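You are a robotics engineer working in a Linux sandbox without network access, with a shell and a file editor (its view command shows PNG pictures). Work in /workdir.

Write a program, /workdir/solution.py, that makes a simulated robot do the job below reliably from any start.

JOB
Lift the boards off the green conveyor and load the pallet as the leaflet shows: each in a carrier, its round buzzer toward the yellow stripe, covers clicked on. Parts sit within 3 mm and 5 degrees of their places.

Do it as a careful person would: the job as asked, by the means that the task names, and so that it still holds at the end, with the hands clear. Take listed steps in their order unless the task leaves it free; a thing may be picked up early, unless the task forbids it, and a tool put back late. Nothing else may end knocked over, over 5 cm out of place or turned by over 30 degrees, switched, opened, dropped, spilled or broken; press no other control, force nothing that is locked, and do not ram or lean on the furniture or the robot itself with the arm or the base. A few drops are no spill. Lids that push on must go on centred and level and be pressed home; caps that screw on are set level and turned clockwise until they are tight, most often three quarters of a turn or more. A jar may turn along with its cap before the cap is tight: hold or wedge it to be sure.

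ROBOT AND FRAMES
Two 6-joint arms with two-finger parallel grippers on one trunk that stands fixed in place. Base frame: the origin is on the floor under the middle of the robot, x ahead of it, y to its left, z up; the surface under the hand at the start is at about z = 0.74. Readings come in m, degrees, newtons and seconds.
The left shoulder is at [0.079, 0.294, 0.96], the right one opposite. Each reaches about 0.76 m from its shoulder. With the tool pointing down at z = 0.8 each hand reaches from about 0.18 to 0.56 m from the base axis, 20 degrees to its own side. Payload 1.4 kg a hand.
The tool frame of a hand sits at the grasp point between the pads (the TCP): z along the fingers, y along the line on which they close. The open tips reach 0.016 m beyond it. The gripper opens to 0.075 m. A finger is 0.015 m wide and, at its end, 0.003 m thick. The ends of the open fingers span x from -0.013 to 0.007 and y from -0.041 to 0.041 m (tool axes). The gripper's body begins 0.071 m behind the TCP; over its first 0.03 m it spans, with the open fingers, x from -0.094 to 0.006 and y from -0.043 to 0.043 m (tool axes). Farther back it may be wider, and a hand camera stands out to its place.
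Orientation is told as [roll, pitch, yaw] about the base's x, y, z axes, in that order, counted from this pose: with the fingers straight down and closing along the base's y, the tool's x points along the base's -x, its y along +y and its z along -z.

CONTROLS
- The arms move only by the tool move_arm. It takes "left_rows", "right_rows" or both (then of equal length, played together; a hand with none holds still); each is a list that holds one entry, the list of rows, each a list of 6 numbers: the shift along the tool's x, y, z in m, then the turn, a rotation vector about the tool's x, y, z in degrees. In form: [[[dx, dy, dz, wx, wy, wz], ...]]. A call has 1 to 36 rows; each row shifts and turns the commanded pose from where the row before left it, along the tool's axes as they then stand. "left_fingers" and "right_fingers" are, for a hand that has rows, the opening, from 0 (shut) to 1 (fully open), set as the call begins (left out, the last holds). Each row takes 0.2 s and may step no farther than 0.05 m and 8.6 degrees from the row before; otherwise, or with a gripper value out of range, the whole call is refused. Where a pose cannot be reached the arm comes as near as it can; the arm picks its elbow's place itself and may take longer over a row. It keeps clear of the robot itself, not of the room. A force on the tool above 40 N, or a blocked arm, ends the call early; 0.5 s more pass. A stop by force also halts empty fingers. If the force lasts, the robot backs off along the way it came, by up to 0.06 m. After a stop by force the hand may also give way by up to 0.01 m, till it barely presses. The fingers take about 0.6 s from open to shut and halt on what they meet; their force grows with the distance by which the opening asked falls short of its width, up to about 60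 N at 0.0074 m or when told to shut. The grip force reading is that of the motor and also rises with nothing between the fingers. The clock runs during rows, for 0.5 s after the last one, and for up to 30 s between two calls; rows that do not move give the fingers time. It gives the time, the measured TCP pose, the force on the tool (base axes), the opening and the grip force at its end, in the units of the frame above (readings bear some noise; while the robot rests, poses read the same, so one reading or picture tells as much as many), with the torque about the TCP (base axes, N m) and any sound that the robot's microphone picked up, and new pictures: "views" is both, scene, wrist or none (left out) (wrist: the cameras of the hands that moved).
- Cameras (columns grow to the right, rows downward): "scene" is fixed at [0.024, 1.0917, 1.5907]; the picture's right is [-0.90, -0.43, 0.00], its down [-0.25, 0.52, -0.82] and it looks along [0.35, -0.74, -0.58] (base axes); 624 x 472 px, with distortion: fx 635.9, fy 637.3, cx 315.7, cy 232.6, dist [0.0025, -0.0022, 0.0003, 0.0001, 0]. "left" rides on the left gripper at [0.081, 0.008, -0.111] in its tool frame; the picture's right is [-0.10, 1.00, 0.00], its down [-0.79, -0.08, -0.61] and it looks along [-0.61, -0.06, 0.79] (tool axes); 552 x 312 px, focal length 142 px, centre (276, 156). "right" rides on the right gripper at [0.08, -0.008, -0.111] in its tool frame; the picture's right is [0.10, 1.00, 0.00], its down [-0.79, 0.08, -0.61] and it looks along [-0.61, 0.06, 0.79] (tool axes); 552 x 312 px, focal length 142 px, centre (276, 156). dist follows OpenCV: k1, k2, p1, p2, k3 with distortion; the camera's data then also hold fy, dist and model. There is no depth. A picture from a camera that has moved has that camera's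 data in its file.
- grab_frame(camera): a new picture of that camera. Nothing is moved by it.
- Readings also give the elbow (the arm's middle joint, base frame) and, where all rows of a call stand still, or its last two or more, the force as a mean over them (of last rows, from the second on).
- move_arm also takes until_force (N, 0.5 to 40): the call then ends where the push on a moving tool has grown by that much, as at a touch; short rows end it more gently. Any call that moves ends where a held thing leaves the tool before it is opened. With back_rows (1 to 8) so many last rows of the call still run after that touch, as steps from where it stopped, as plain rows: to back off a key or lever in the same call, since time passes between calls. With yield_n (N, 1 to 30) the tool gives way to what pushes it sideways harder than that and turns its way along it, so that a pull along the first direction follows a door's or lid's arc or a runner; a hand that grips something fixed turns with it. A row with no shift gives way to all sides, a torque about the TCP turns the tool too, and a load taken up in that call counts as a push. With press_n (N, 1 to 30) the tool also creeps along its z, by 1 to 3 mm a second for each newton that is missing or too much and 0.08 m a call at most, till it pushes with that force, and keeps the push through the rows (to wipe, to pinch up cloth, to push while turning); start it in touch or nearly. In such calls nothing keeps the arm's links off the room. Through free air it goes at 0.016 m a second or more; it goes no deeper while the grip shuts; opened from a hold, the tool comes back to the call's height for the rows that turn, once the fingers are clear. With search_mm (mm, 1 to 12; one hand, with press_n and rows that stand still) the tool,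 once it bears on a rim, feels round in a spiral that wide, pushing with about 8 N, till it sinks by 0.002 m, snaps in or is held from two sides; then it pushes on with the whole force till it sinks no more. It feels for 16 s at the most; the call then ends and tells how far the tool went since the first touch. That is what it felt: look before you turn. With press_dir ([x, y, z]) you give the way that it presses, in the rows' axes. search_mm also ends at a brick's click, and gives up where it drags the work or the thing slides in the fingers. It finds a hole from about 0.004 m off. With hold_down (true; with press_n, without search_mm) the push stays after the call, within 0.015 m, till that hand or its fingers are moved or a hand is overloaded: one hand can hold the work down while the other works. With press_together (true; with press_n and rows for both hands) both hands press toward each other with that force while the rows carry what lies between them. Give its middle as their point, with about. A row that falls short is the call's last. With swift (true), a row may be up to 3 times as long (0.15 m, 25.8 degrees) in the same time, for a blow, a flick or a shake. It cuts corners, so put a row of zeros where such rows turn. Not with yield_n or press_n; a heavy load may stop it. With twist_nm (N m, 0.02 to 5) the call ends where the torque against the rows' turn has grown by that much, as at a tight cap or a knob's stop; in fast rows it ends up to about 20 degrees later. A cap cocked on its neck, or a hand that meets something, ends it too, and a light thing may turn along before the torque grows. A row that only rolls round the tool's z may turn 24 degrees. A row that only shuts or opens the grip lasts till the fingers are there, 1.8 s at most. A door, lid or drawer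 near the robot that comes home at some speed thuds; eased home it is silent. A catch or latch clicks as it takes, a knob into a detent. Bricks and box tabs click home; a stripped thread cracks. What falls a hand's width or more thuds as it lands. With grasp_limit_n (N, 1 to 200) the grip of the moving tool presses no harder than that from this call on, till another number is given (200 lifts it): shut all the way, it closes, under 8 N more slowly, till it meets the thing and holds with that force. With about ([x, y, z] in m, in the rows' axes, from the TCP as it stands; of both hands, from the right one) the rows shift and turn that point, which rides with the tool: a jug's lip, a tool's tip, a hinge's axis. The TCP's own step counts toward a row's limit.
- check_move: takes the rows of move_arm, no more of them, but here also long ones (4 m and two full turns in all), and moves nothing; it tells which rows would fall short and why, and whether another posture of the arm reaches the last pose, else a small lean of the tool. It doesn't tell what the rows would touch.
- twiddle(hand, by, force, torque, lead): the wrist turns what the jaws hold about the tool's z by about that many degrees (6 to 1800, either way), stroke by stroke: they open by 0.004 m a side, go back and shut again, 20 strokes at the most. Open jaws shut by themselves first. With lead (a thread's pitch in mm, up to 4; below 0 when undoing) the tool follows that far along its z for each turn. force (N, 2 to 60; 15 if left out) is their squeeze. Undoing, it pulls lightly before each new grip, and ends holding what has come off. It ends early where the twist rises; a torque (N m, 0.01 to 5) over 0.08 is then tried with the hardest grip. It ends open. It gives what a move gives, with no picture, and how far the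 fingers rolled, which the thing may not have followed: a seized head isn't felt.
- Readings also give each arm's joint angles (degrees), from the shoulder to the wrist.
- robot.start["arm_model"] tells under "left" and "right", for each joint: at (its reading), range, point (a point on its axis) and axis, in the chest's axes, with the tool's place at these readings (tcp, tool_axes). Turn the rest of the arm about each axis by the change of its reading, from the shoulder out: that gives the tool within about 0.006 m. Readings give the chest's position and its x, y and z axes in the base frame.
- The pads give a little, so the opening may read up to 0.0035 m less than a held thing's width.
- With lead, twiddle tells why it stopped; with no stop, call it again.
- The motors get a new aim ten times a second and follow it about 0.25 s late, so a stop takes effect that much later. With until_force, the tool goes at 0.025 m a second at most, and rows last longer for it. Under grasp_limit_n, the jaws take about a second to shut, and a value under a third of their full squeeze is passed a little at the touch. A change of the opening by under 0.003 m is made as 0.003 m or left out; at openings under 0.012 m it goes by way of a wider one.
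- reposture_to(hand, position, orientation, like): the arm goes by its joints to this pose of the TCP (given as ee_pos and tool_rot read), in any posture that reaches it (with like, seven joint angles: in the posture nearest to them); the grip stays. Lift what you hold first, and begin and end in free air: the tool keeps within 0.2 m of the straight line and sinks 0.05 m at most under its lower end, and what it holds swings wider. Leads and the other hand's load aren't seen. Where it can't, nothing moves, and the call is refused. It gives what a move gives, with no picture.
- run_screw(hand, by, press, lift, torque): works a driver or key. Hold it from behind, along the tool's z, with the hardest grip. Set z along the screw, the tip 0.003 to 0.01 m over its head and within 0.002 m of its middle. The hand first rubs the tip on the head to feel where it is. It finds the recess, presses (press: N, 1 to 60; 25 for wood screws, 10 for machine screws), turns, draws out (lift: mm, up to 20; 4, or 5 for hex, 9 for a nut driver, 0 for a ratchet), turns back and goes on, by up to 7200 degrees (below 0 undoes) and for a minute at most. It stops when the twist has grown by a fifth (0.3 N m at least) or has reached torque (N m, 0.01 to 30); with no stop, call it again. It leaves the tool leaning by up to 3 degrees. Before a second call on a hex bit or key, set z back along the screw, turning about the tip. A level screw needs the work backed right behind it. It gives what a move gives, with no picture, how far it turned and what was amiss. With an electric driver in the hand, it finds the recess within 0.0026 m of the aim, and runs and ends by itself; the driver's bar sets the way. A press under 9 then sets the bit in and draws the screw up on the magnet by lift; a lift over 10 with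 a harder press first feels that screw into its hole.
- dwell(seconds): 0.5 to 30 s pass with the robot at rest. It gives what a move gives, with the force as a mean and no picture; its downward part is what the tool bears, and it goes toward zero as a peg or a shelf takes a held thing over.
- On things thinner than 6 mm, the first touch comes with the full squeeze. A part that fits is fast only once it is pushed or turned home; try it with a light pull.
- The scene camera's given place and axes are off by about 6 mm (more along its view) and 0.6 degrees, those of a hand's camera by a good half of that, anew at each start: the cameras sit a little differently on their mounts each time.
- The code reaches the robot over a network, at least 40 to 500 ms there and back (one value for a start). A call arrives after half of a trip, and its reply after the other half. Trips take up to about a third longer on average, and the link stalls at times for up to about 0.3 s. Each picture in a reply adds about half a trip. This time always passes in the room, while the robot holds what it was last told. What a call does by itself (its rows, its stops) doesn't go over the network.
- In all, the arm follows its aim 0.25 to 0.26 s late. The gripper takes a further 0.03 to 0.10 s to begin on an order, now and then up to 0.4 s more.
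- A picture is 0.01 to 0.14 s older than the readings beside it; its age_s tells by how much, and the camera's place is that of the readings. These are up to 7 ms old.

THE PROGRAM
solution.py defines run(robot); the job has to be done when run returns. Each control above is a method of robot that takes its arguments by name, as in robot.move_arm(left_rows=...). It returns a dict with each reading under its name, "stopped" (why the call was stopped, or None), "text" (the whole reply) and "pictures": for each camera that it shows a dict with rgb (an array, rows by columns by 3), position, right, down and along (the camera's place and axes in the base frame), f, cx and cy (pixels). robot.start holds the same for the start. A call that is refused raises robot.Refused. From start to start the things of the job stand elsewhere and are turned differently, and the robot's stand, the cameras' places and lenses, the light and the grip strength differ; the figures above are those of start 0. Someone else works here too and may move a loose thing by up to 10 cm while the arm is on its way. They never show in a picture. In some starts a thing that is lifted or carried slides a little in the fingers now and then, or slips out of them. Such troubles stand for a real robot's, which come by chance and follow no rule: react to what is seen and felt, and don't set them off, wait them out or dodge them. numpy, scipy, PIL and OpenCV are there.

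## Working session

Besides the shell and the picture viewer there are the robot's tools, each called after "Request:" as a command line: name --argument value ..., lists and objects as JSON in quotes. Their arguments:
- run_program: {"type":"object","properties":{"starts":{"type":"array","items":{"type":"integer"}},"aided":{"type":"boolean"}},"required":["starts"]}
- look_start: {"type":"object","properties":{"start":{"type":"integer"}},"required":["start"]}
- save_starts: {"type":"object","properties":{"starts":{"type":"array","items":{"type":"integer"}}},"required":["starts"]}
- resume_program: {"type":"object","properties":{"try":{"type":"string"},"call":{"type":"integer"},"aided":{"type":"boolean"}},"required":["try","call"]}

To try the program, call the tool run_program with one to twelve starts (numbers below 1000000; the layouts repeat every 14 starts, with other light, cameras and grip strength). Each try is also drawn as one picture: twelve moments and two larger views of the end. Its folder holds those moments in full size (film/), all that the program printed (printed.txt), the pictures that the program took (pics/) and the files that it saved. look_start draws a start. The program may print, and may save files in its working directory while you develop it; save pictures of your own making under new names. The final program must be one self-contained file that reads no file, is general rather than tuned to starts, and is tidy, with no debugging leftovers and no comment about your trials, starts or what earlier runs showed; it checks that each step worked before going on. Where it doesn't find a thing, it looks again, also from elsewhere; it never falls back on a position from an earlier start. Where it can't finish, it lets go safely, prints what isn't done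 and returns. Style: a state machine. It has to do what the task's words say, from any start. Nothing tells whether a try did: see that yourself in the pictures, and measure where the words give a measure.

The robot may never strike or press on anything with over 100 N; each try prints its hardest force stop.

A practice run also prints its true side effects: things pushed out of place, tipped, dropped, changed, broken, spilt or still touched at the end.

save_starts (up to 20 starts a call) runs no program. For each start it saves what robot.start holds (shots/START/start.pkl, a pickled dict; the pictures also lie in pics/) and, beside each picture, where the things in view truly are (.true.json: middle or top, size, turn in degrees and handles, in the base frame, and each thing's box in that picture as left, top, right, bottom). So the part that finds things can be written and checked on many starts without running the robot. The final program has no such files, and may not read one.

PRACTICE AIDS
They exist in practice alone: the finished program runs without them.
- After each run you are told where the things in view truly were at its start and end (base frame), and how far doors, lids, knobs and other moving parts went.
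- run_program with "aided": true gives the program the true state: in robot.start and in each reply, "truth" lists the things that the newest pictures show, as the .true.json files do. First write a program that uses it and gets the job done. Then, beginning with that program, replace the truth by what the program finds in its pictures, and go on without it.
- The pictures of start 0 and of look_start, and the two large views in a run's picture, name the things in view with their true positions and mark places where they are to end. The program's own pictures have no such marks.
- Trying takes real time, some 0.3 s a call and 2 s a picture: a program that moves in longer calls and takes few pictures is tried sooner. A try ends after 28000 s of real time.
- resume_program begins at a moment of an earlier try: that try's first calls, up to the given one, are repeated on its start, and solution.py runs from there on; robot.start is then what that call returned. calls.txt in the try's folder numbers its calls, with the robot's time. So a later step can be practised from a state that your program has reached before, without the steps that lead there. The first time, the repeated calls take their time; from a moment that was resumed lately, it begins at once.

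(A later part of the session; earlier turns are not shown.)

```bash
cd /workdir; ls; ls dev; wc -l dev/src/*.py; cat dev/build.py; cat dev/wrapper.py
```

```text
dev
pics
runs
shots
solution.py
start0
__pycache__
arm.py
ba.py
board.pkl
build.py
calib.py
carrier.pkl
collect.py
cover.pkl
crop.py
dbg.py
e1.py
e2.py
edit.py
fall_set.py
falls.py
final.py
flow.sh
fs.py
held_set.py
hs.py
kin.py
mont.py
mounts.pkl
old
palobs2.pkl
plot.py
rec.py
replay.py
seats.py
shapes0.py
show.sh
src
stats.py
t1.py
t10.py
t11.py
t12.py
t13.py
t14.py
t15.py
t16.py
t17.py
t18.py
t19.py
t2.py
t20.py
t21.py
t22.py
t23.py
t24.py
t25.py
t26.py
t27.py
t28.py
t3.py
t30.py
t4.py
t40.py
t41.py
t42.py
t43.py
t44.py
t45.py
t46.py
t47.py
t48.py
t49.py
t5.py
t50.py
t51.py
t52.py
t53.py
t54.py
t55.py
t56.py
t57.py
t58.py
t59.py
t6.py
t7.py
t8.py
t9.py
toolobs.pkl
vis.py
wrapper.py
wrapper_inj.py
   90 dev/src/a_geo.py
  144 dev/src/b_shapes.py
  249 dev/src/c_vision.py
  197 dev/src/d_arm.py
  173 dev/src/e_world.py
  592 dev/src/f_job.py
 1445 total
import glob,re
src=''.join(open(f).read() for f in sorted(glob.glob('/workdir/dev/src/*.py')))
out=''.join(l for l in src.splitlines(True) if '#DBG' not in l)
open('/workdir/dev/final.py','w').write(out); compile(out,'final','exec'); print(len(out.splitlines()),'lines')
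import sys; sys.path.insert(0,'/workdir/dev')
from rec import *
def run(robot):
    m=build(); robot=Rec(robot); m.P=robot.p; m.TRUTH=robot.truth
    open('main.py','w').write(open('/tmp/main_built.py').read())
    try: m.run(robot)
    finally: robot.save()
```

```bash
cd /workdir; cat dev/src/f_job.py
```

```text
# ---------------------------------------------------------------- the job

DOWN4 = pose((0, 0, 0), DOWN) #DBG
class State(Enum):
    CALIBRATE = auto()
    CHOOSE = auto()
    HAND_ON = auto()
    FIND = auto()
    APPROACH = auto()
    CLEAR = auto()
    GRASP = auto()
    DRAG = auto()
    CARRY = auto()
    SEAT = auto()
    CLICK = auto()
    RELEASE = auto()
    CHECK = auto()
    RECOVER = auto()
    SEEK = auto()
    SET_DOWN = auto()
    INSPECT = auto()
    FINISH = auto()
    DONE = auto()


TRIES = 20
TRAVEL_Z = 0.89
# Where each kind is looked for: the arm, its tool's pose, and the middle of what it sees.
SURVEYS = {
    CARRIER: [("right", (0.37, -0.35, 1.0, 22), (450, -350, 740)), ("right", (0.5, -0.35, 0.97, 22), (560, -350, 740)),
              ("right", (0.38, -0.5, 0.97, 10), (430, -500, 740)), ("right", (0.45, -0.2, 0.97, 20), (520, -200, 740))],
    BOARD: [("left", (0.494, 0.38, 0.943, 20), (520, 380, 798)), ("left", (0.48, 0.48, 0.96, 20), (520, 500, 798)),
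            ("left", (0.48, 0.28, 0.96, 15), (520, 280, 798)), ("left", (0.36, 0.36, 0.95, 10), (400, 360, 740))],
    COVER: [("left", (0.505, 0.02, 0.944, 30), (600, 0, 740)), ("right", (0.53, -0.17, 0.94, 25), (600, -170, 740)),
            ("left", (0.53, 0.13, 0.94, 25), (600, 130, 740))],
}
# Where a lost part is looked for from: how far back from its last place, how far aside, and how high.
VIEWPOINTS = [(0.03, 0, 0.9), (0.05, 0.06, 0.92), (0.05, -0.06, 0.92), (0.09, 0, 0.97)]


class Job:
    """The state machine: each state is a method that returns the next state."""

    def __init__(self, robot):
        self.arms = {side: Arm(robot, side) for side in ("left", "right")}
        self.arm = None
        self.parts = [Part(CARRIER, slot) for slot in (0, 1, -1)] \
            + [Part(BOARD, slot, f"{colour} board") for slot, colour in ((-1, "green"), (0, "blue"), (1, "green"))] \
            + [Part(COVER, slot) for slot in (0, 1, -1)]
        self.part = None
        self.pallet = shift(430, 0, 740)
        self.sightings = {}
        self.grip = None        # the planned pose of the tool on the part
        self.held = None        # the part's pose in the tool
        self.clarity = 0        # how clearly the last picture showed it there
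        self.goal = None        # its seat, as last seen
        self.stopover = None    # where it is to be set down instead

    def run(self):
        state = State.CALIBRATE
        while state is not State.DONE:
            P(state.name, self.part) #DBG
            state = getattr(self, state.name.lower())()

    # What is where

    def in_slot(self, kind):
        """The part of this kind that shares the slot with the present one."""
        return next(part for part in self.parts if part.kind is kind and part.slot == self.part.slot)

    def seat_of(self, part):
        """A part's place on the pallet: in its slot, or on the carrier as that stands there."""
        slot = shift(SLOT_X, part.slot * SLOT_PITCH, 0) if part.kind is CARRIER else self.in_slot(CARRIER).place
        return levelled(slot, part.kind.seat * MM)

    def load(self, *without):
        """The shape of the pallet with the parts that are loaded."""
        parts = [(part.shape, part.place) for part in self.parts if part.place is not None and part not in without]
        return joined([(PALLET, np.eye(4)), *parts], (PALLET, SHAPES["carrier"]))

    def known(self):
        """Where the others that look like the present part are."""
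        return self.part.neighbours + [self.pallet @ other.place for other in self.parts
                                       if other.shape is self.part.shape and other.place is not None]

    def over_pallet(self, T, margin):
        return (np.abs(offset(self.pallet, T)[:2]) < np.array([68, 160]) + margin).all()

    def sits(self, part, miss):
        """Whether a part that is seen at this offset from its seat is loaded."""
        if part.kind is BOARD and part.misses < 4 and (np.abs(perch(miss)) > ((2.7, 3) if part.misses else (1.3, 1.8))).any():
            return False
        return (np.abs(miss) < (3, 3, 3.5, 4, 4, 4)).all() and (part.clicked or part.kind is not COVER)

    def facing(self):
        """The part's pose, turned round if need be so that its x points away from the hand."""
        return self.part.pose @ shift(0, 0, 0, 0 if self.grip[1, 1] > 0 else 180)

    def holds(self):
        return abs(self.arm.opening / MM - self.part.kind.width) < 2.5 and "left the tool" not in str(self.arm.stopped)

    def may_try(self):
        self.part.tries += 1
        return self.part.tries <= TRIES

    # Getting about

    def use(self, side):
        """Make this the working arm, with the other one out of its way."""
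        if self.arm and self.arm.side != side:
            self.park()
        self.arm = self.arms[side]
        return self.arm

    def travel(self, goal, opening=None):
        """Take the empty hand to a pose, over everything on the table."""
        def raised(T):
            return pose((*T[:2, 3], max(T[2, 3], TRAVEL_Z)), T[:3, :3])

        tool = self.arm.tool
        way = [raised(tool), raised(goal)] if distance(tool, goal) > 0.03 else []
        self.arm.go(*[T for T in way if T[2, 3] <= TRAVEL_Z], goal, rest=2, opening=opening)

    def park(self):
        self.travel(tool_at(0.3, self.arm.sign * 0.33, 0.95, 0))

    def bring(self, goal, higher=0):
        """Take the held part over a place, at its carrying height; tells whether it came along."""
        def high(T):
            return pose((*T[:2, 3], TABLE_Z + (self.part.kind.carry + higher) * MM), T[:3, :3]) @ inverse(self.held)

        arm = self.arm
        if arm.tool[2, 3] < high(arm.tool @ self.held)[2, 3] - 8 * MM:
            arm.go(high(arm.tool @ self.held), pace=0.015)
        if self.holds() and (arm.tool @ self.held)[2, 2] < np.cos(10 * DEG):
            arm.go(high(levelled(arm.tool @ self.held, 0)))
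        if self.holds():
            arm.go(high(goal), rest=2)
        return self.holds()

    def plan(self, goal, back=0):
        """The arm and the most upright grip with which it works easily at the part and at a goal, or None.

        The grip lies `back` mm nearer than usual, and keeps the camera above the pallet's load.
        """
        part, (x, z) = self.part, self.part.kind.tips
        tops = [other.kind.seat + other.kind.top for other in self.parts if other.place is not None]
        turn = shift(0, 0, 0, 180 if abs(yaw_of(part.pose)) > 115 else 0)
        options = []
        for side, arm in self.arms.items():
            for tilt in range(6, 47, 2):
                G = turn @ grip(x - back, z, tilt)
                camera = part.pose @ G @ arm.told_mount
                below = max([CARRIER.top, *tops]) if self.over_pallet(camera, 50) else CARRIER.top
                if camera[2, 3] < TABLE_Z + (below + 16) * MM:
                    break
                here, there = (arm.elbow(T @ G) and min(arm.elbow(T @ G), arm.elbow(shift(0, 0, 50) @ T @ G))
                               for T in (part.pose, goal))
                if min(here, there) > 24:
                    strain = np.maximum([tilt - 28, 55 - here, 40 - here, 62 - there, 44 - there], 0)
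                    options.append((tilt + strain @ [1, 0.5, 1, 1, 1.5], side, G))
                if min(here, there) > 62:
                    break
        return min(options, key=lambda option: option[0])[1:] if options else None

    def stopovers(self):
        """Free places on the table for a part that can't go to its seat yet, or not with one grip."""
        part = self.part
        loose = part.neighbours + [other.pose for other in self.parts
                                   if other is not part and other.place is None and other.pose is not None]
        places = [part.home] if part.home is not None and not part.level else []
        places += [shift(x, y, 740, yaw) for yaw in (0, -90, 90) for x, y in ((360, 460), (460, -340))]
        return [T for T in places if T is part.home or all(distance(T, other) > 0.12 for other in loose)]

    # Seeing

    def note(self, view, name, seen, height, noise):
        """Learn from a level thing that was seen; gives its pose in the base frame."""
        arm = self.arm
        arm.learn(seen, height, self.sightings.get((name, arm.side)), noise)
        self.sightings[name, arm.side] = arm.angles, seen
        view.camera = arm.tool @ arm.mount
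        return view.camera @ seen

    def see_pallet(self, view, others=()):
        """Find the pallet with its load, where it was or else anywhere near; gives its pose in the camera."""
        load, start = self.load(), inverse(view.camera) @ self.pallet
        seen, share = fit(view, load, start, self.arm.unsure(start), [view.hand, *others])
        P('    pallet', round(share, 2), offset(start, seen)) #DBG
        if share < 0.65:
            yaws = yaw_of(self.pallet) + np.arange(-32, 33, 8)
            found = spot(view, load, levelled(self.pallet, TABLE_Z), 0.15, yaws, self.arm.unsure, "table", others, 2)
            if not found:
                return None
            seen = max(found, key=lambda item: item[1])[0]
        self.pallet = self.note(view, "pallet", seen, TABLE_Z, units(1.5, 1.5, 1.5, 0.35, 0.35, 0.4))
        return seen

    def see_seat(self, view, seen):
        """The part's seat in the camera, and the loaded pallet as an item; `seen` is where the part itself is."""
        others = [(self.part.shape, seen)]
        pallet = self.see_pallet(view, others)
        if pallet is None:
            return None, None
        seat = self.seat_of(self.part)
        if self.part.kind is not CARRIER:
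            carrier = self.in_slot(CARRIER)
            stands, share = fit(view, carrier.shape, pallet @ carrier.place, units(0.7, 0.7, 0.05, 0.02, 0.02, 0.5),
                                [view.hand, (self.load(carrier), pallet), *others], NARROW)
            P('    carrier', round(share, 2), offset(pallet @ carrier.place, stands)[[0, 1, 5]]) #DBG
            if share > 0.5:
                seat = levelled(inverse(pallet) @ stands, seat[2, 3])
        return pallet @ seat, (self.load(), pallet)

    def backdrop(self, view):
        """The loaded pallet as an item, if the part lies on or at it."""
        pallet = self.see_pallet(view) if self.over_pallet(self.part.pose, 60) else None
        return [] if pallet is None else [(self.load(), pallet)]

    def see_part(self, view, span):
        """Find the loose part again near where it was."""
        part, ground = self.part, ground_under(self.part.pose)
        if not part.level:
            others = self.backdrop(view)
            seen, quality = judge(view, part.shape, inverse(view.camera) @ part.pose, ASKEW / 2, others, ground)
            if quality > GOOD and all(apart(view, part, view.camera @ seen, T) > 0.02 for T in self.known()):
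                part.pose = view.camera @ seen
                return True
            return span > 0.05 and self.see_fallen(view, others)
        height = BELT_Z if ground == "belt" else TABLE_Z
        yaws = yaw_of(part.pose) + np.arange(-4, 5) * (8 if span > 0.05 else 2)
        found = spot(view, part.shape, levelled(part.pose, height), span, yaws, self.arm.unsure, ground,
                     most=3 if span > 0.05 else 1, turns=part.turns if span > 0.05 else (0,))
        found = [seen for seen, _ in found if colour_fits(view, part, seen) and not self.over_pallet(view.camera @ seen, 10)]
        if not found:
            return False
        seen = min(found, key=lambda seen: distance(view.camera @ seen, part.pose))
        part.home = part.pose = self.note(view, "part", seen, height, units(2, 2, 2, 0.8, 0.8, 0.8))
        return True

    def see_fallen(self, view, others):
        """Find the part near where it was, however it lies."""
        part = self.part
        found = hunt(view, part, others, self.known())
        if found:
            part.pose, part.level = max(found, key=lambda item: item[1] - 5 * distance(item[0], part.pose))[0], False
            P('  sought', offset(np.eye(4), part.pose), [round(q, 2) for _, q in found], TRUTH(part.kind.name, part.pose)) #DBG
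        return bool(found)

    def see_held(self, view, others=()):
        """Measure how the part lies in the fingers. It can slide and turn only between their faces."""
        arm, planned = self.arm, inverse(self.grip)
        slid = step_to(planned, self.held) * [1, 0, 1, 0, 1, 0]
        # A wide search would take one face of the carrier's thin walls for the other.
        tracking = WIDE[5:] if self.part.kind is CARRIER else WIDE[2:]
        best, clarity = None, 0.37
        for x, pitch in ((0, 0), (-7, 0), (7, 0), (0, -8), (0, 8), (0, -16), (0, 16)):
            start = inverse(arm.mount) @ moved(planned, slid + units(x, 0, 0, 0, pitch, 0))
            seen, share = fit(view, self.part.shape, start, units(4, 1, 4, 0.6, 5, 0.8), [view.hand, *others],
                              WIDE if x or pitch else tracking)
            P('    held', round(share, 2), offset(planned, arm.mount @ seen)) #DBG
            if share > clarity:
                best, clarity = seen, share + 0.04
            if share > self.clarity - 0.14:
                break
        if best is not None:
            self.held, self.clarity = arm.mount @ best, max(clarity, 0.56)
        return best is not None

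    def measure(self):
        """How far the held part is from its seat, in mm and degrees, from one picture of both."""
        arm = self.arm
        view = arm.look()
        seat, pallet = self.see_seat(view, inverse(arm.mount) @ self.held)
        if seat is None or not self.see_held(view, [pallet]):
            return None
        self.goal = view.camera @ seat
        miss = offset(self.goal, arm.tool @ self.held)
        P('  miss', miss, arm.force, TRUTH(self.part.kind.name, self.goal)) #DBG
        return miss

    # States

    def calibrate(self):
        """Find each camera's place from its own fingers, and each arm's errors from the pallet."""
        for side in ("right", "left"):
            self.arm = self.arms[side]
            self.park()
        for side in ("left", "right"):
            arm = self.use(side)
            for y in (0.32, 0.4, 0.24):
                arm.go(tool_at(0.27, arm.sign * y, 0.83, -15), opening=FULL_OPENING, rest=2)
                view = arm.look()
                gains = np.array(PAINT["table"][0]) / np.median(view.rgb[70:125, 170:380], (0, 1))
                view.rgb *= gains
                seen, share = fit(view, *view.hand, units(3.5, 3.5, 3.5, 0.3, 0.3, 0.3), reaches=(10, 8) + WIDE)
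                P('  fingers', share) #DBG
                if share > 0.65:
                    arm.mount, arm.gains = inverse(seen), gains
                    break
            for x, y, z, tilt, yaw in ((0.407, 0.02, 0.944, 15, 0), (0.42, 0.12, 0.88, 0, -20), (0.46, -0.03, 0.87, 25, 10)):
                arm.go(tool_at(x, arm.sign * y, z, tilt, arm.sign * yaw), rest=2)
                self.see_pallet(arm.look())
            P('  pallet', offset(np.eye(4), self.pallet), arm.errors, TRUTH('pallet', self.pallet)) #DBG
        return State.CHOOSE if self.sightings else State.FINISH

    def choose(self):
        """Take up the leaflet's next step whose slot is ready for it."""
        for i, part in enumerate(self.parts):
            ready = all(other.place is not None for other in self.parts[:i] if other.slot == part.slot)
            if part.place is None and part.tries < TRIES and ready:
                self.part = part
                if part.pose is not None:
                    return State.APPROACH
                return State.HAND_ON if part.kind is CARRIER and part.slot == 1 else State.FIND
        return State.INSPECT

    def hand_on(self):
        """If the right arm hardly reaches the left slot, the left arm fills that from the middle one."""
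        part, middle = self.part, self.parts[0]
        if middle.place is None or self.arms["right"].elbow(self.pallet @ self.seat_of(part) @ grip(*CARRIER.tips, 26)) > 55:
            return State.FIND
        part.pose, part.level = self.pallet @ middle.place, False
        self.parts[0] = Part(CARRIER, 0)
        return State.APPROACH

    def find(self):
        """Look for a loose part of the kind, each time from another place."""
        part = self.part
        if not self.may_try():
            return State.CHOOSE
        side, tool, centre = SURVEYS[part.kind][part.surveys % len(SURVEYS[part.kind])]
        part.surveys += 1
        arm, centre = self.use(side), shift(*centre)
        self.travel(tool_at(*tool), part.kind.openings[0] * MM)
        view = arm.look()
        found = spot(view, part.shape, centre, 0.22, np.arange(-50, 51, 10), arm.unsure, ground_under(centre),
                     most=4, turns=part.turns)
        poses = [view.camera @ seen for seen, _ in found if colour_fits(view, part, seen)]
        poses = [T for T in poses if not self.over_pallet(T, 10)]
        if not poses:
            return State.FIND
        wanted = {CARRIER: shift(350, -200, 0), BOARD: shift(520, 600, 0), COVER: shift(600, part.slot * 150, 0)}
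        part.pose, *part.neighbours = sorted(poses, key=lambda T: distance(T, wanted[part.kind]))
        part.level = True
        return State.APPROACH

    def approach(self):
        """Choose an arm and a grip, and bring the open fingers over the part; follow it if it has been moved."""
        part, kind, before = self.part, self.part.kind, self.part.pose
        if not self.may_try():
            return State.CHOOSE
        seat = self.pallet @ self.seat_of(part)
        blocked = kind is COVER and self.in_slot(BOARD).place is None
        for goal in ([] if blocked else [seat]) + self.stopovers():
            plan = self.plan(goal, 0 if goal is seat else 18)
            if plan:
                break
        else:
            return State.FIND if part.level else State.SEEK
        arm, self.grip, self.stopover = self.use(plan[0]), plan[1], None if goal is seat else goal
        P('  plan', plan[0], round(offset(DOWN4, self.grip)[4]), round(arm.elbow(goal @ self.grip)), offset(np.eye(4), part.pose), TRUTH(part.kind.name, part.pose)) #DBG
        self.travel(part.pose @ shift(0, 0, kind.top - kind.tips[1] + 40) @ self.grip, kind.openings[0] * MM)
        self.sightings.pop(("part", arm.side), None)
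        view = arm.look()
        if not self.see_part(view, 0.12):
            return State.SEEK
        if np.abs(offset(before, part.pose)).max() > 20:
            return State.APPROACH
        return State.CLEAR if ground_under(part.pose) == "belt" and part.level and at_stop_bar(view, self.facing()) else State.GRASP

    def clear(self):
        """Draw the board off the stop bar, with the shut fingers behind its left row of plugs."""
        arm, part = self.arm, self.part

        def along(y, z):
            return pose(self.facing()[:3, 1] * y * MM + [0, 0, z * MM]) @ part.pose

        arm.go(along(10, 14) @ self.grip, pace=0.01)
        if self.see_part(arm.look(), 0.02):
            arm.go(along(10, 14) @ self.grip, rest=4, opening=0)
            arm.go(along(10, 0) @ self.grip, pace=0.005)
            arm.go(along(38, 0) @ self.grip, pace=0.004, touching=True)
            arm.go(along(34, 20) @ self.grip, pace=0.01)
            part.pose = along(20, 0)
        return State.APPROACH

    def grasp(self):
        """Line the fingers up just over the part, lower them and, unless they stand on something, shut them."""
        arm, part, kind = self.arm, self.part, self.part.kind
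        for lift in (9, 5, 5, 5):
            arm.go(part.pose @ shift(0, 0, kind.top - kind.tips[1] + lift) @ self.grip, pace=0.01)
            if not self.see_part(arm.look(), 0.02):
                return State.APPROACH
            P('  above', offset(part.pose, arm.tool @ inverse(self.grip))) #DBG
            if abs(offset(part.pose @ self.grip, arm.tool)[1]) < 1.8:
                break
        for _ in range(3):
            arm.go(part.pose @ self.grip, pace=0.005)
            P('  down', offset(part.pose, arm.tool @ inverse(self.grip))) #DBG
            error = abs(offset(part.pose, arm.tool @ inverse(self.grip))[2])
            if not 1.8 < error < 10:
                break
        if error < 3.5:
            arm.fingers(0, 6, grasp_limit_n=kind.squeeze)
            P('  opening', arm.opening) #DBG
            self.held, self.clarity = inverse(arm.tool) @ part.pose, 0.64
            if self.holds():
                if self.stopover is not None:
                    return State.SET_DOWN
                perched = kind is BOARD and np.abs(offset(self.pallet @ self.seat_of(part), part.pose)).max() < 6
                return State.DRAG if perched and part.misses != 3 else State.CARRY
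            arm.fingers(kind.openings[0] * MM)
        arm.go(shift(0, 0, 40) @ arm.tool, pace=0.012)
        return State.APPROACH if part.level or part.tries % 2 else State.SEEK

    def drag(self):
        """Slide a board off the tab or wall that it lies on; its low edge is in already and stops it."""
        arm, seat = self.arm, self.pallet @ self.seat_of(self.part)
        way = -perch(offset(seat, self.part.pose))
        push = seat[:3, :3] @ np.r_[3.5 * way / np.linalg.norm(way), -2]
        arm.press(seat[:3, 3], push)
        P('  dragged', way, arm.force) #DBG
        arm.press(seat[:3, 3], np.zeros(3))
        miss = self.measure()
        return State.RELEASE if miss is not None and aside(miss) < 3.5 else State.CARRY

    def carry(self):
        """Bring the part over its seat; if the pallet has been moved or isn't seen, follow it or look from higher up."""
        for higher in (0, 0, 50, 100, 0):
            seat = self.pallet @ self.seat_of(self.part)
            if not self.arm.elbow(seat @ inverse(self.held)):
                break
            if not self.bring(seat, higher):
                return State.RECOVER
            miss = self.measure()
            if miss is not None and aside(miss) < 12:
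                return State.SEAT
        return State.SET_DOWN

    def seat(self):
        """Lower the part in short steps, each aimed anew, and go below the rim only when it is lined up."""
        arm, kind = self.arm, self.part.kind
        height, waits, caught = kind.rim + 12, 0, 0
        for _ in range(30):
            aim = np.array([(0, 0, 1.2, -1.2, 0, 0)[caught] * kind.play, 0, height, 0, 0, 0])
            goal = self.goal @ shift(*aim[:3])
            arm.go(goal @ inverse(self.held), pace=0.008 if height > kind.rim + 9 else 0.002, touching=height < kind.rim)
            P('  to', round(height, 1), offset(goal, arm.tool @ self.held), arm.lead()) #DBG
            if not self.holds():
                return State.RECOVER
            miss = self.measure()
            if miss is None or aside(miss) > 12:
                return State.CARRY if self.may_try() else State.SET_DOWN
            if height < 0 and miss[2] < kind.low and aside(miss) < 3.5 + caught:
                return State.CLICK if kind is COVER else State.RELEASE
            if height < 0 or miss[2] > height + 4:
                height, caught = kind.rim + 9, caught + 1
                if caught > 5:
                    break
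            elif miss[2] > kind.rim + 7:
                height = kind.rim + 4
            elif miss[2] > kind.rim and aside(miss - aim) > kind.play and waits < 2:
                height, waits = max(miss[2] - 1.5, kind.rim + 1.5), waits + 1
            else:
                height, waits = miss[2] - (4 if kind is COVER else 7), 0
                height = -2.5 if height < 2 else height
        return State.SET_DOWN

    def click(self):
        """Press the cover home through its middle, harder until it is heard to snap."""
        arm = self.arm
        middle = (arm.tool @ self.held)[:3, 3]
        arm.sounds.clear()
        for force in (24, 32):
            arm.press(middle, np.array([0, 0, -force]))
            P('  pressed', force, arm.force, arm.sounds, arm.lead()) #DBG
            if arm.sounds:
                break
        arm.press(middle, np.zeros(3))
        return State.RELEASE

    def release(self):
        """Let go. A board is then nudged to either side, so that an edge left on the carrier's wall drops in."""
        arm, part = self.arm, self.part
        part.pose, part.level = arm.tool @ self.held, False
        arm.fingers(part.kind.openings[1] * MM)
        if part.kind is BOARD:
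            tool = arm.tool @ shift(0, np.clip(-offset(self.goal, part.pose)[1], -2, 2), 0)
            arm.go(*[tool @ shift(0, y, 0) for y in (6, 6, -6, -6, 0)], pace=0.003, touching=True)
        arm.go(shift(0, 0, 55) @ arm.tool, pace=0.012, rest=2)
        if part.kind is COVER and arm.sounds:
            part.clicked = arm.sounds[-1] == "snap"
        return State.CHECK

    def check(self):
        """See whether the part that was let go sits right; if not, it is taken again."""
        arm, part = self.arm, self.part
        view = arm.look()
        seat, pallet = self.see_seat(view, inverse(view.camera) @ self.pallet @ self.seat_of(part))
        if seat is None:
            return State.SEEK
        seen, quality = judge(view, part.shape, seat, units(3, 3, 3, 3, 3, 2), [pallet], "table", WIDE[2:])
        miss = offset(seat, seen)
        P('  CHECKED', part, miss, round(quality, 2), arm.sounds, TRUTH(part.kind.name, view.camera @ seat)) #DBG
        if quality <= GOOD:
            return State.SEEK
        if self.sits(part, miss):
            if part.kind is not CARRIER:
                self.in_slot(CARRIER).place = levelled(inverse(pallet[1]) @ seat, CARRIER.seat * MM)
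            part.place = levelled(inverse(pallet[1]) @ seen, part.kind.seat * MM)
            return State.CHOOSE
        part.pose, part.misses = view.camera @ seen, part.misses + 1
        if part.kind is COVER and not part.clicked and ("pop" in arm.sounds or part.misses % 2 == 0):
            # The board under it is in the way: the cover comes off again, and the board is seated anew.
            board = self.in_slot(BOARD)
            board.pose, board.place, board.misses = self.pallet @ board.place, None, 1
        return State.APPROACH

    def recover(self):
        """The part has slipped. What is still in the fingers is carried on or set down; else it is sought."""
        arm, part = self.arm, self.part
        part.pose, part.level = arm.tool @ self.held, False
        arm.fingers(0, 6)
        if arm.opening > 4 * MM:
            return State.CARRY if self.holds() and self.see_held(arm.look()) and self.may_try() else State.SET_DOWN
        arm.go(shift(0, 0, 40) @ arm.tool, pace=0.012)
        return State.SEEK

    def seek(self):
        """Look for a part that has fallen or isn't where it should be, each time from another side."""
        arm, part = self.arm, self.part
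        x, y = part.pose[:2, 3]
        for _ in VIEWPOINTS:
            if not self.may_try():
                break
            back, side, z = VIEWPOINTS[part.hunts % len(VIEWPOINTS)]
            part.hunts += 1
            tools = [tool_at(x - back, y + side, z, tilt) for tilt in (15, 25, 35)]
            self.travel(next((tool for tool in tools if arm.elbow(tool) > 40), tools[-1]), FULL_OPENING)
            view = arm.look()
            if self.see_fallen(view, self.backdrop(view)):
                seated = np.abs(offset(self.pallet @ self.seat_of(part), part.pose)).max() < 4
                return State.CHECK if seated and (part.clicked or part.kind is not COVER) else State.APPROACH
        return State.FIND

    def set_down(self):
        """Put the part on a free place that the arm reaches with its present grip, and let go."""
        arm, part = self.arm, self.part
        places = [T for T in (self.stopover, part.home, *self.stopovers()) if T is not None]
        place = next((T for T in places if arm.elbow(T @ inverse(self.held))), levelled(arm.tool @ self.held, TABLE_Z))
        if not self.bring(place) and arm.opening < 4 * MM:
            return State.RECOVER
        arm.go(shift(0, 0, 10) @ place @ inverse(self.held), pace=0.012)
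        arm.go(shift(0, 0, -3) @ place @ inverse(self.held), pace=0.004, touching=True)
        arm.fingers(part.kind.openings[0] * MM)
        arm.go(shift(0, 0, 50) @ arm.tool, pace=0.012)
        part.pose, part.home, part.level = place, place, True
        return State.CHOOSE

    def inspect(self):
        """Look over the covers once more; one that no picture shows in its place is sought again."""
        arm = self.arm
        doubtful = [part for part in self.parts if part.kind is COVER and part.place is not None]
        for y in (0, 100, -100):
            if not doubtful:
                return State.FINISH
            self.travel(self.pallet @ shift(-30, y, 160) @ tool_at(0, 0, 0, 20), FULL_OPENING)
            view = arm.look()
            pallet = self.see_pallet(view)
            for part in doubtful[:] if pallet is not None else []:
                seen, quality = judge(view, part.shape, pallet @ part.place, units(3, 3, 3, 3, 3, 2),
                                      [(self.load(part), pallet)], "table", WIDE[2:])
                P('  inspected', part, quality, offset(pallet @ part.place, seen)) #DBG
                if quality > GOOD and self.sits(part, offset(pallet @ part.place, seen)):
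                    doubtful.remove(part)
        if not doubtful:
            return State.FINISH
        self.part = part = doubtful[0]
        part.pose, part.place = self.pallet @ part.place, None
        return State.SEEK

    def finish(self):
        self.park()
        for part in self.parts:
            if part.place is None:
                print(f"Not done: the {part}.")
        return State.DONE


def run(robot):
    Job(robot).run()
```

```bash
cd /workdir; cat dev/src/a_geo.py dev/src/b_shapes.py dev/src/d_arm.py
```

```text
"""Load the board pallet: three carriers, then green, blue and green boards, then three covers.

Every part is found in the hand cameras' pictures by fitting a small solid model to it. A held
part and its place are measured in the same picture, so the arms' own errors drop out.

A part's frame has its origin under its middle, z up, and x along its length, pointing away from
the pallet's yellow stripe. Models are written in mm, all else in m.
"""
import re
from dataclasses import dataclass
from enum import Enum, auto

import cv2
import numpy as np
from scipy import sparse
from scipy.sparse.linalg import splu
from scipy.spatial import ConvexHull
from scipy.spatial.transform import Rotation

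MM = 0.001
DEG = np.pi / 180
TABLE_Z = 0.74
BELT_Z = 0.798


# ---------------------------------------------------------------- poses

DOWN = np.diag([-1.0, 1.0, -1.0])


def pose(position=(0, 0, 0), axes=np.eye(3)):
    T = np.eye(4)
    T[:3, :3], T[:3, 3] = axes, position
    return T


def euler(roll, pitch, yaw):
    return Rotation.from_euler("xyz", [roll, pitch, yaw], degrees=True).as_matrix()


def shift(x, y, z, yaw=0):
    """A pose from mm and degrees."""
    return pose(np.array([x, y, z]) * MM, euler(0, 0, yaw))


def inverse(T):
    return pose(-T[:3, :3].T @ T[:3, 3], T[:3, :3].T)


def apply(T, points):
    return np.asarray(points) @ T[:3, :3].T + T[:3, 3]


def moved(T, step):
    """T after a shift and a rotation vector in its own axes."""
    return T @ pose(step[:3], Rotation.from_rotvec(step[3:]).as_matrix())


def step_to(A, B):
    """The step that `moved` needs to get from A to B."""
    D = inverse(A) @ B
    return np.r_[D[:3, 3], Rotation.from_matrix(D[:3, :3]).as_rotvec()]


def offset(A, B):
    """Where B lies as seen from A, in mm and degrees."""
    return step_to(A, B) / units(1, 1, 1, 1, 1, 1)


def units(*mm_and_degrees):
    return np.array(mm_and_degrees) * [MM, MM, MM, DEG, DEG, DEG]


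def yaw_of(T):
    return np.arctan2(T[1, 0], T[0, 0]) / DEG


def levelled(T, z):
    return pose((T[0, 3], T[1, 3], z), euler(0, 0, yaw_of(T)))


def distance(A, B):
    return np.linalg.norm(A[:2, 3] - B[:2, 3])


def tool_at(x, y, z, tilt, yaw=0):
    """A tool pose whose fingers point down and, by `tilt` degrees, away from the robot."""
    return pose((x, y, z), euler(0, -tilt, yaw) @ DOWN)


# ---------------------------------------------------------------- models

# Colours of top faces, of flanks that face the part's middle, and of flanks that face outward.
PAINT = {
    "table": [(102, 116, 118)] * 3,
    "belt": [(41, 52, 38)] * 3,
    "finger": [(42, 40, 38)] * 3,
    "plate": [(62, 60, 57), (40, 40, 38), (40, 40, 38)],
    "yellow": [(200, 160, 40)] * 3,
    "guide": [(172, 161, 138), (105, 95, 78), (105, 95, 78)],
    "metal": [(144, 137, 121), (100, 95, 82), (83, 87, 82)],
    "orange": [(190, 100, 40), (125, 64, 26), (125, 64, 26)],
    "clear": [(72, 88, 106)] * 3,
    "green": [(56, 88, 56)] * 3,
    "blue": [(58, 84, 118)] * 3,
    "plug": [(120, 105, 85), (88, 78, 62), (88, 78, 62)],
    "black": [(40, 38, 34), (20, 20, 20), (20, 20, 20)],
    "white": [(165, 160, 145)] * 3,
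}


class Shape:
    """Convex solids, and those of their edges that a picture shows."""

    def __init__(self):
        self.solids = []
        self.edges = np.zeros((0, 2, 3))

    @property
    def corners(self):
        return np.concatenate([solid[1] for solid in self.solids])

    def line(self, points):
        points = np.array(points, float) * MM
        self.edges = np.r_[self.edges, np.stack([points[:-1], points[1:]], 1)]

    def solid(self, corners, paint):
        corners = np.array(corners, float) * MM
        planes = ConvexHull(corners).equations
        planes = planes[np.unique(planes.round(5), axis=0, return_index=True)[1]]
        outward = planes[:, :2] @ corners.mean(0)[:2] > 0.02
        kinds = np.where(np.abs(planes[:, 2]) > 0.5, 0, 1 + outward)
        self.solids.append((planes, corners, np.array(PAINT[paint], np.float32)[kinds], paint == "clear"))

    def prism(self, low, high, paint, edges="all"):
        self.solid(low + high, paint)
        if edges:
            self.line(high + high[:1])
        if edges == "all":
            self.line(low + low[:1])
            for pair in zip(low, high):
                self.line(pair)

    def box(self, x, y, z, paint, edges="all"):
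        corners = (x[0], y[0]), (x[1], y[0]), (x[1], y[1]), (x[0], y[1])
        self.prism(*[[(*c, h) for c in corners] for h in z], paint, edges)

    def rod(self, x, y, z, radius, paint, sides=10):
        angles = np.arange(sides) * 2 * np.pi / sides
        self.prism(*[[(x + radius * np.cos(a), y + radius * np.sin(a), h) for a in angles] for h in z], paint, "top")


def joined(items, traced):
    """One shape from several (shape, pose) items, with the edges of the `traced` shapes."""
    whole = Shape()
    for shape, T in items:
        whole.solids += [(planes @ inverse(T), apply(T, corners), *looks) for planes, corners, *looks in shape.solids]
        if shape in traced:
            whole.edges = np.r_[whole.edges, apply(T, shape.edges)]
    return whole


CORNERS = ((-1, -1), (-1, 1), (1, -1), (1, 1))
SLOT_X, SLOT_PITCH = 4.25, 104.55


def pallet_shape():
    shape = Shape()
    shape.box((-67.8, 67.5), (-160, 160), (3.6, 13), "plate")
    shape.box((-66.3, -56.8), (-156.2, 156.2), (12, 13.45), "yellow", "top")
    profile = [(0, 13), (0, 19), (1.95, 22.15), (5.25, 22.15), (5.25, 13)]
    for y0 in (-SLOT_PITCH, 0, SLOT_PITCH):
        for a, b in CORNERS:
            shape.prism(*[[(SLOT_X + a * x, y0 + b * (34.95 + u), z) for u, z in profile] for x in (34, 56.35)], "guide")
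            shape.prism(*[[(SLOT_X + a * (51.1 + u), y0 + b * y, z) for u, z in profile] for y in (17.9, 35.15)], "guide")
    return shape


def carrier_shape():
    shape = Shape()
    x, inner, outer, floor, top = 50, 32.55, 34.05, 2.25, 25.9
    shape.box((-x, x), (-inner, inner), (0, floor), "metal", None)
    for b in (-1, 1):
        shape.box((-x, x), (b * inner, b * outer), (0, top), "metal", "top")
        shape.box((b * 48.65, b * 50.35), (-6.55, 6.55), (floor, 24.8), "metal")
        shape.line([(-x, b * outer, top), (-x, b * outer, 0), (x, b * outer, 0), (x, b * outer, top)])
        shape.line([(b * x, -inner, top), (b * x, -inner, floor), (b * x, inner, floor), (b * x, inner, top)])
        shape.line([(b * x, -inner, 0), (b * x, inner, 0)])
    for a, b in CORNERS:
        shape.rod(a * 42.3, b * 27.45, (floor, 22.55), 4.35, "metal")
    return shape


def board_shape(colour):
    shape = Shape()
    face = 3.1
    shape.box((-47, 47), (-30.95, 30.95), (1.9, face), colour)
    for a, b in CORNERS:
        shape.rod(a * 43.9, b * 27.75, (2, 3.2), 2.95, "white", 8)
        shape.rod(a * 43.9, b * 27.75, (2, 3.3), 1.6, "black", 5)
    shape.rod(-37.15, -12.2, (face, 12.9), 6.55, "black")
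    for x, y, top in (((-33.3, 38.4), (-28.35, -21.65), 11.75), ((-36.1, 38), (20.2, 27.2), 12.4),
                      ((-43.1, -37.15), (-0.95, 6.85), 12.75), ((37.7, 44.05), (-5.7, 15), 12.1)):
        shape.box(x, y, (face, top), "plug")
    shape.box((-9, 3), (-6.9, 5.1), (face, 5), "black", None)
    shape.box((-8, 1.9), (-5.6, 4.05), (4, 5.05), "white", "top")
    for x, y, a, b in ((10.85, -8.95, 2.3, 2.3), (13.4, 5.05, 2.3, 2.3), (22.3, -5.5, 4.8, 2)):
        shape.box((x - a, x + a), (y - b, y + b), (face, 4.5), "black", "top")
    return shape


def cover_shape():
    shape = Shape()
    shape.box((-53, 53), (-36.8, 36.8), (0, 20.6), "clear")
    shape.box((-26.95, 26.95), (-6.65, 6.65), (21.7, 35.7), "orange")
    return shape


def hand_shape(opening):
    """The gripper in the tool's frame, with the outlines of its fingers as edges."""
    shape = Shape()
    shape.box((-94, 8), (-70, 70), (-125, -64), "finger", None)
    pad = [(-42, 0.4, -40), (-18.2, 0.4, 1.4), (-5.1, 0.4, 15.8), (6.1, 0.4, 15.8)]
    back = [(6.1, 2.85, 15.8), (6.65, 7.5, -12), (6.7, 23.2, -49.9)]
    root = [(6.7, 0.4, -66), (6.7, 27, -66), (-57, 0.4, -66), (6.65, 0.4, -12)]
    for side in (-1, 1):
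        def placed(points):
            return [(x, side * (opening / MM / 2 + y), z) for x, y, z in points]
        shape.line(placed(pad + back))
        shape.solid(placed(pad + back[:2] + root[3:]), "finger")
        shape.solid(placed(pad[:1] + back[1:] + root), "finger")
    return shape


# ---------------------------------------------------------------- arms

JOINTS = [0, 1, 3, 4, 5, 6]
STIFFNESS = np.array([80, 80, 80, 10, 10, 10])
FULL_OPENING = 0.075


class Arm:
    """One arm with its camera. Poses given to and by it are true ones, as far as it has learnt its errors."""

    def __init__(self, robot, side):
        self.robot, self.side = robot, side
        self.sign = 1 if side == "left" else -1
        model, chest = robot.start["arm_model"][side], np.array(robot.start["chest position"])
        self.zero = np.array(model["at"])[JOINTS]
        self.limits = np.array(model["range"])[JOINTS].T + [[2, 2, 20, 2, 2, 2], [-2] * 6]
        self.pivots = np.array(model["point"])[JOINTS] + chest
        self.axes = np.array(model["axis"])[JOINTS]
        self.axes /= np.linalg.norm(self.axes, axis=1)[:, None]
        self.zero_pose = pose(model["tcp"] + chest, Rotation.from_matrix(np.transpose(model["tool_axes"])).as_matrix())
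        # What the motors' readings lack of the true joint angles, and how unsure that is. The wrist's
        # errors turn the tool, but leave it in its place when it points down in front of the shoulder.
        self.errors = np.zeros(6)
        self.doubt = np.diag(np.square([0.3, 0.4, 0.4, 2.5, 2.5, 3]))
        self.offsets = np.zeros((3, 6))
        ahead = self.solve(tool_at(0.4, self.pivots[0, 1], 0.8, 0), self.zero)[0]
        self.offsets[:, 3:] = -self.forward(ahead)[1][:3, 3:]
        # Friction holds each joint until its aim lies `slack` to either side of `bias`.
        self.slack = np.array([0.27, 1.45, 0.75, 0.65, 0.65, 0.6])
        self.bias = np.array([0, 0, -0.45, 0.05, 0, 0])
        self.sounds = []
        self.read(robot.start)
        self.aim = self.reading
        self.mount = inverse(self.reading) @ self.told_camera(robot.start["pictures"][side])
        self.told_mount = self.mount
        self.gains = np.ones(3)

    # Kinematics

    def forward(self, angles, errors=np.zeros(6)):
        """The tool's pose, and its shift and turn per degree of each joint."""
        turns = Rotation.from_rotvec(self.axes * ((angles + errors - self.zero) * DEG)[:, None]).as_matrix()
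        T, axes, pivots = pose(self.offsets @ errors), np.zeros((6, 3)), np.zeros((6, 3))
        for i, (turn, pivot) in enumerate(zip(turns, self.pivots)):
            axes[i], pivots[i] = T[:3, :3] @ self.axes[i], apply(T, pivot)
            T = T @ pose(pivot - turn @ pivot, turn)
        T = T @ self.zero_pose
        return T, np.c_[np.cross(axes, T[:3, 3] - pivots), axes].T * DEG

    def solve(self, goal, angles, errors=np.zeros(6)):
        """The joint angles that come nearest to a pose, and how far they miss it."""
        weights = np.array([1, 1, 1, 0.3, 0.3, 0.3])
        for _ in range(40):
            T, J = self.forward(angles, errors)
            miss = np.r_[goal[:3, 3] - T[:3, 3], Rotation.from_matrix(goal[:3, :3] @ T[:3, :3].T).as_rotvec()] * weights
            if np.linalg.norm(miss) < 1e-5:
                break
            J = J * weights[:, None]
            pull = J.T @ miss
            J[:, (angles <= self.limits[0]) & (pull < 0) | (angles >= self.limits[1]) & (pull > 0)] = 0
            step = np.linalg.solve(J.T @ J + (1e-9 + 1e-4 * miss @ miss) * np.eye(6), J.T @ miss)
            if np.abs(step).max() < 1e-3:
                break
            angles = np.clip(angles + step * min(1, 15 / np.abs(step).max()), *self.limits)
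        return angles, np.linalg.norm(miss)

    def elbow(self, goal):
        """How far the elbow is bent with the tool at this pose; 0 if that is out of reach or too near the trunk."""
        angles, miss = self.solve(goal, self.zero, self.errors)
        x, y, z = apply(goal, [0, 0, -0.18])
        cramped = angles[2] > 152 or abs(y) < 0.3 and x + 0.5 * (z - 0.95) < 0.24
        return 0 if cramped or miss > 0.1 * MM else angles[2]

    @property
    def tool(self):
        return self.forward(self.angles, self.errors)[0]

    # Moving

    def read(self, reply):
        side = self.side
        self.reading = pose(reply[side + "_ee_pos"], euler(*reply[side + "_tool_rot"]) @ DOWN)
        self.angles = self.solve(self.reading, np.array(reply[side + "_joint angles"])[JOINTS])[0]
        self.opening = reply[side + "_gripper_width"]
        self.force = np.array(reply[side + "_force"])
        self.stopped = reply["stopped"]
        self.sounds += re.findall("snap|pop", str(reply.get("heard")))

    def send(self, aims, opening=None, **options):
        """Command the tool through these poses, as they are read."""
        side, rows, start = self.side, [], self.aim
        for aim in aims:
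            for goal in line(start, aim, 0.048, 8.4):
                rows.append((step_to(start, goal) / [1, 1, 1, DEG, DEG, DEG]).tolist())
                start = goal
        if opening is not None:
            options[side + "_fingers"] = float(np.clip(opening / FULL_OPENING, 0, 1))
        try:
            for first in range(0, len(rows), 36):
                reply = self.robot.move_arm(**{side + "_rows": [rows[first:first + 36]]}, **options)
                self.read(reply)
                if not self.stopped and "out of reach" in reply["text"]:
                    # The robot has cut its rows short; this tells it anew to aim at where it stands.
                    self.robot.reposture_to(hand=side, position=reply[side + "_ee_pos"],
                                            orientation=reply[side + "_tool_rot"], like=reply[side + "_joint angles"])
                    self.stopped = "out of reach"
                if self.stopped:
                    break
        except self.robot.Refused:
            self.stopped = "refused"
        self.aim = self.reading if self.stopped else start

    def lead(self):
        """How far each joint's aim is ahead of its reading."""
        return self.solve(self.aim, self.angles)[0] - self.angles

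    def go(self, *goals, pace=0.035, rest=1, opening=None, touching=False):
        """Move along straight lines, with each joint's aim kept ahead by its friction."""
        path, start = [self.angles], self.tool
        for goal in goals:
            steps = line(start, goal, pace, max(pace * 200, 1))
            if goal is goals[-1] and len(steps) > 1:
                steps[-1:] = [moved(steps[-2], step_to(steps[-2], goal) * share) for share in (0.55, 0.88, 1)]
            for step in steps:
                path.append(self.solve(step, path[-1], self.errors)[0])
            start = goal
        way, aims = np.clip((self.lead() - self.bias) / self.slack, -1, 1), []
        for before, after in zip(path, path[1:]):
            way = np.clip(way + (after - before) / 0.12, -1, 1)
            aims.append(self.forward(after + self.bias + self.slack * way)[0])
        self.send(aims + aims[-1:] * rest, opening)
        if not self.stopped and not touching:
            drawn = way * np.sign(path[-1] - path[-2]) > 0.99
            short = np.clip(path[-1] - self.angles, -0.6, 0.6) * drawn
            self.bias = self.bias + 0.35 * short
            self.slack = np.maximum(self.slack + 0.2 * short * way, 0.1)

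    def fingers(self, opening, rows=3, **options):
        self.send([self.aim] * rows, opening, **options)

    def press(self, point, push):
        """Push through a point with a force in newtons, by aiming the soft joints beyond their places."""
        tool, J = self.forward(self.angles, self.errors)
        torques = J.T @ np.r_[push, np.cross(point - tool[:3, 3], push)] / DEG
        wanted = torques / STIFFNESS / DEG + self.bias + self.slack * np.clip(torques / 0.3, -1, 1)
        lead = self.lead()
        shares = [*np.linspace(0.1, 1, 10), 1, 1]
        self.send([self.forward(self.angles + lead + (wanted - lead) * share)[0] for share in shares])

    # Seeing

    @staticmethod
    def told_camera(picture):
        axes = np.transpose([picture["right"], picture["down"], picture["along"]])
        return pose(picture["position"], Rotation.from_matrix(axes).as_matrix())

    def look(self):
        picture = self.robot.grab_frame(camera=self.side)["pictures"][self.side]
        self.angles = self.solve(self.told_camera(picture) @ inverse(self.told_mount), self.angles)[0]
        return View(picture, self.gains, self.tool @ self.mount, (hand_shape(self.opening), inverse(self.mount)))

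    def placed(self, angles, seen):
        """The base pose of what was seen at these joint angles, and its change with the joints' errors."""
        tool, J = self.forward(angles, self.errors)
        T = tool @ self.mount @ seen
        J[:3] += np.cross(J[3:].T, T[:3, 3] - tool[:3, 3]).T + self.offsets
        return T, J

    def learn(self, seen, height, earlier, noise):
        """Refine the joints' errors from a level thing at a known height that may have been seen before."""
        def update(miss, J, sigmas):
            spread = J @ self.doubt @ J.T + np.diag(np.square(sigmas))
            if miss @ np.linalg.solve(spread, miss) < 16:
                gain = self.doubt @ J.T @ np.linalg.inv(spread)
                self.errors = self.errors - gain @ miss
                self.doubt = self.doubt - gain @ J @ self.doubt

        self.doubt = self.doubt + 0.08 ** 2 * np.eye(6)
        T, J = self.placed(self.angles, seen)
        update(np.array([T[2, 3] - height, -T[1, 2], T[0, 2]]), J[2:5], noise[2:5])
        if earlier:
            (T, J), (T0, J0) = self.placed(self.angles, seen), self.placed(*earlier)
            update(np.r_[T[:2, 3] - T0[:2, 3], yaw_of(inverse(T0) @ T) * DEG], (J - J0)[[0, 1, 5]], noise[[0, 1, 5]])

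    def unsure(self, seen):
        """Sigmas for the pose of a thing that is known to lie level at a known height."""
        J = self.placed(self.angles, seen)[1]
        return np.hypot(np.sqrt(np.diag(J @ self.doubt @ J.T)), units(15, 15, 1.5, 0.5, 0.5, 8))


def line(start, goal, longest, widest):
    """Evenly spaced poses from start (left out) to goal."""
    step = step_to(start, goal)
    count = int(max(1, np.ceil(np.linalg.norm(step[:3]) / longest), np.ceil(np.linalg.norm(step[3:]) / DEG / widest)))
    return [moved(start, step * (i + 1) / count) for i in range(count)]
```

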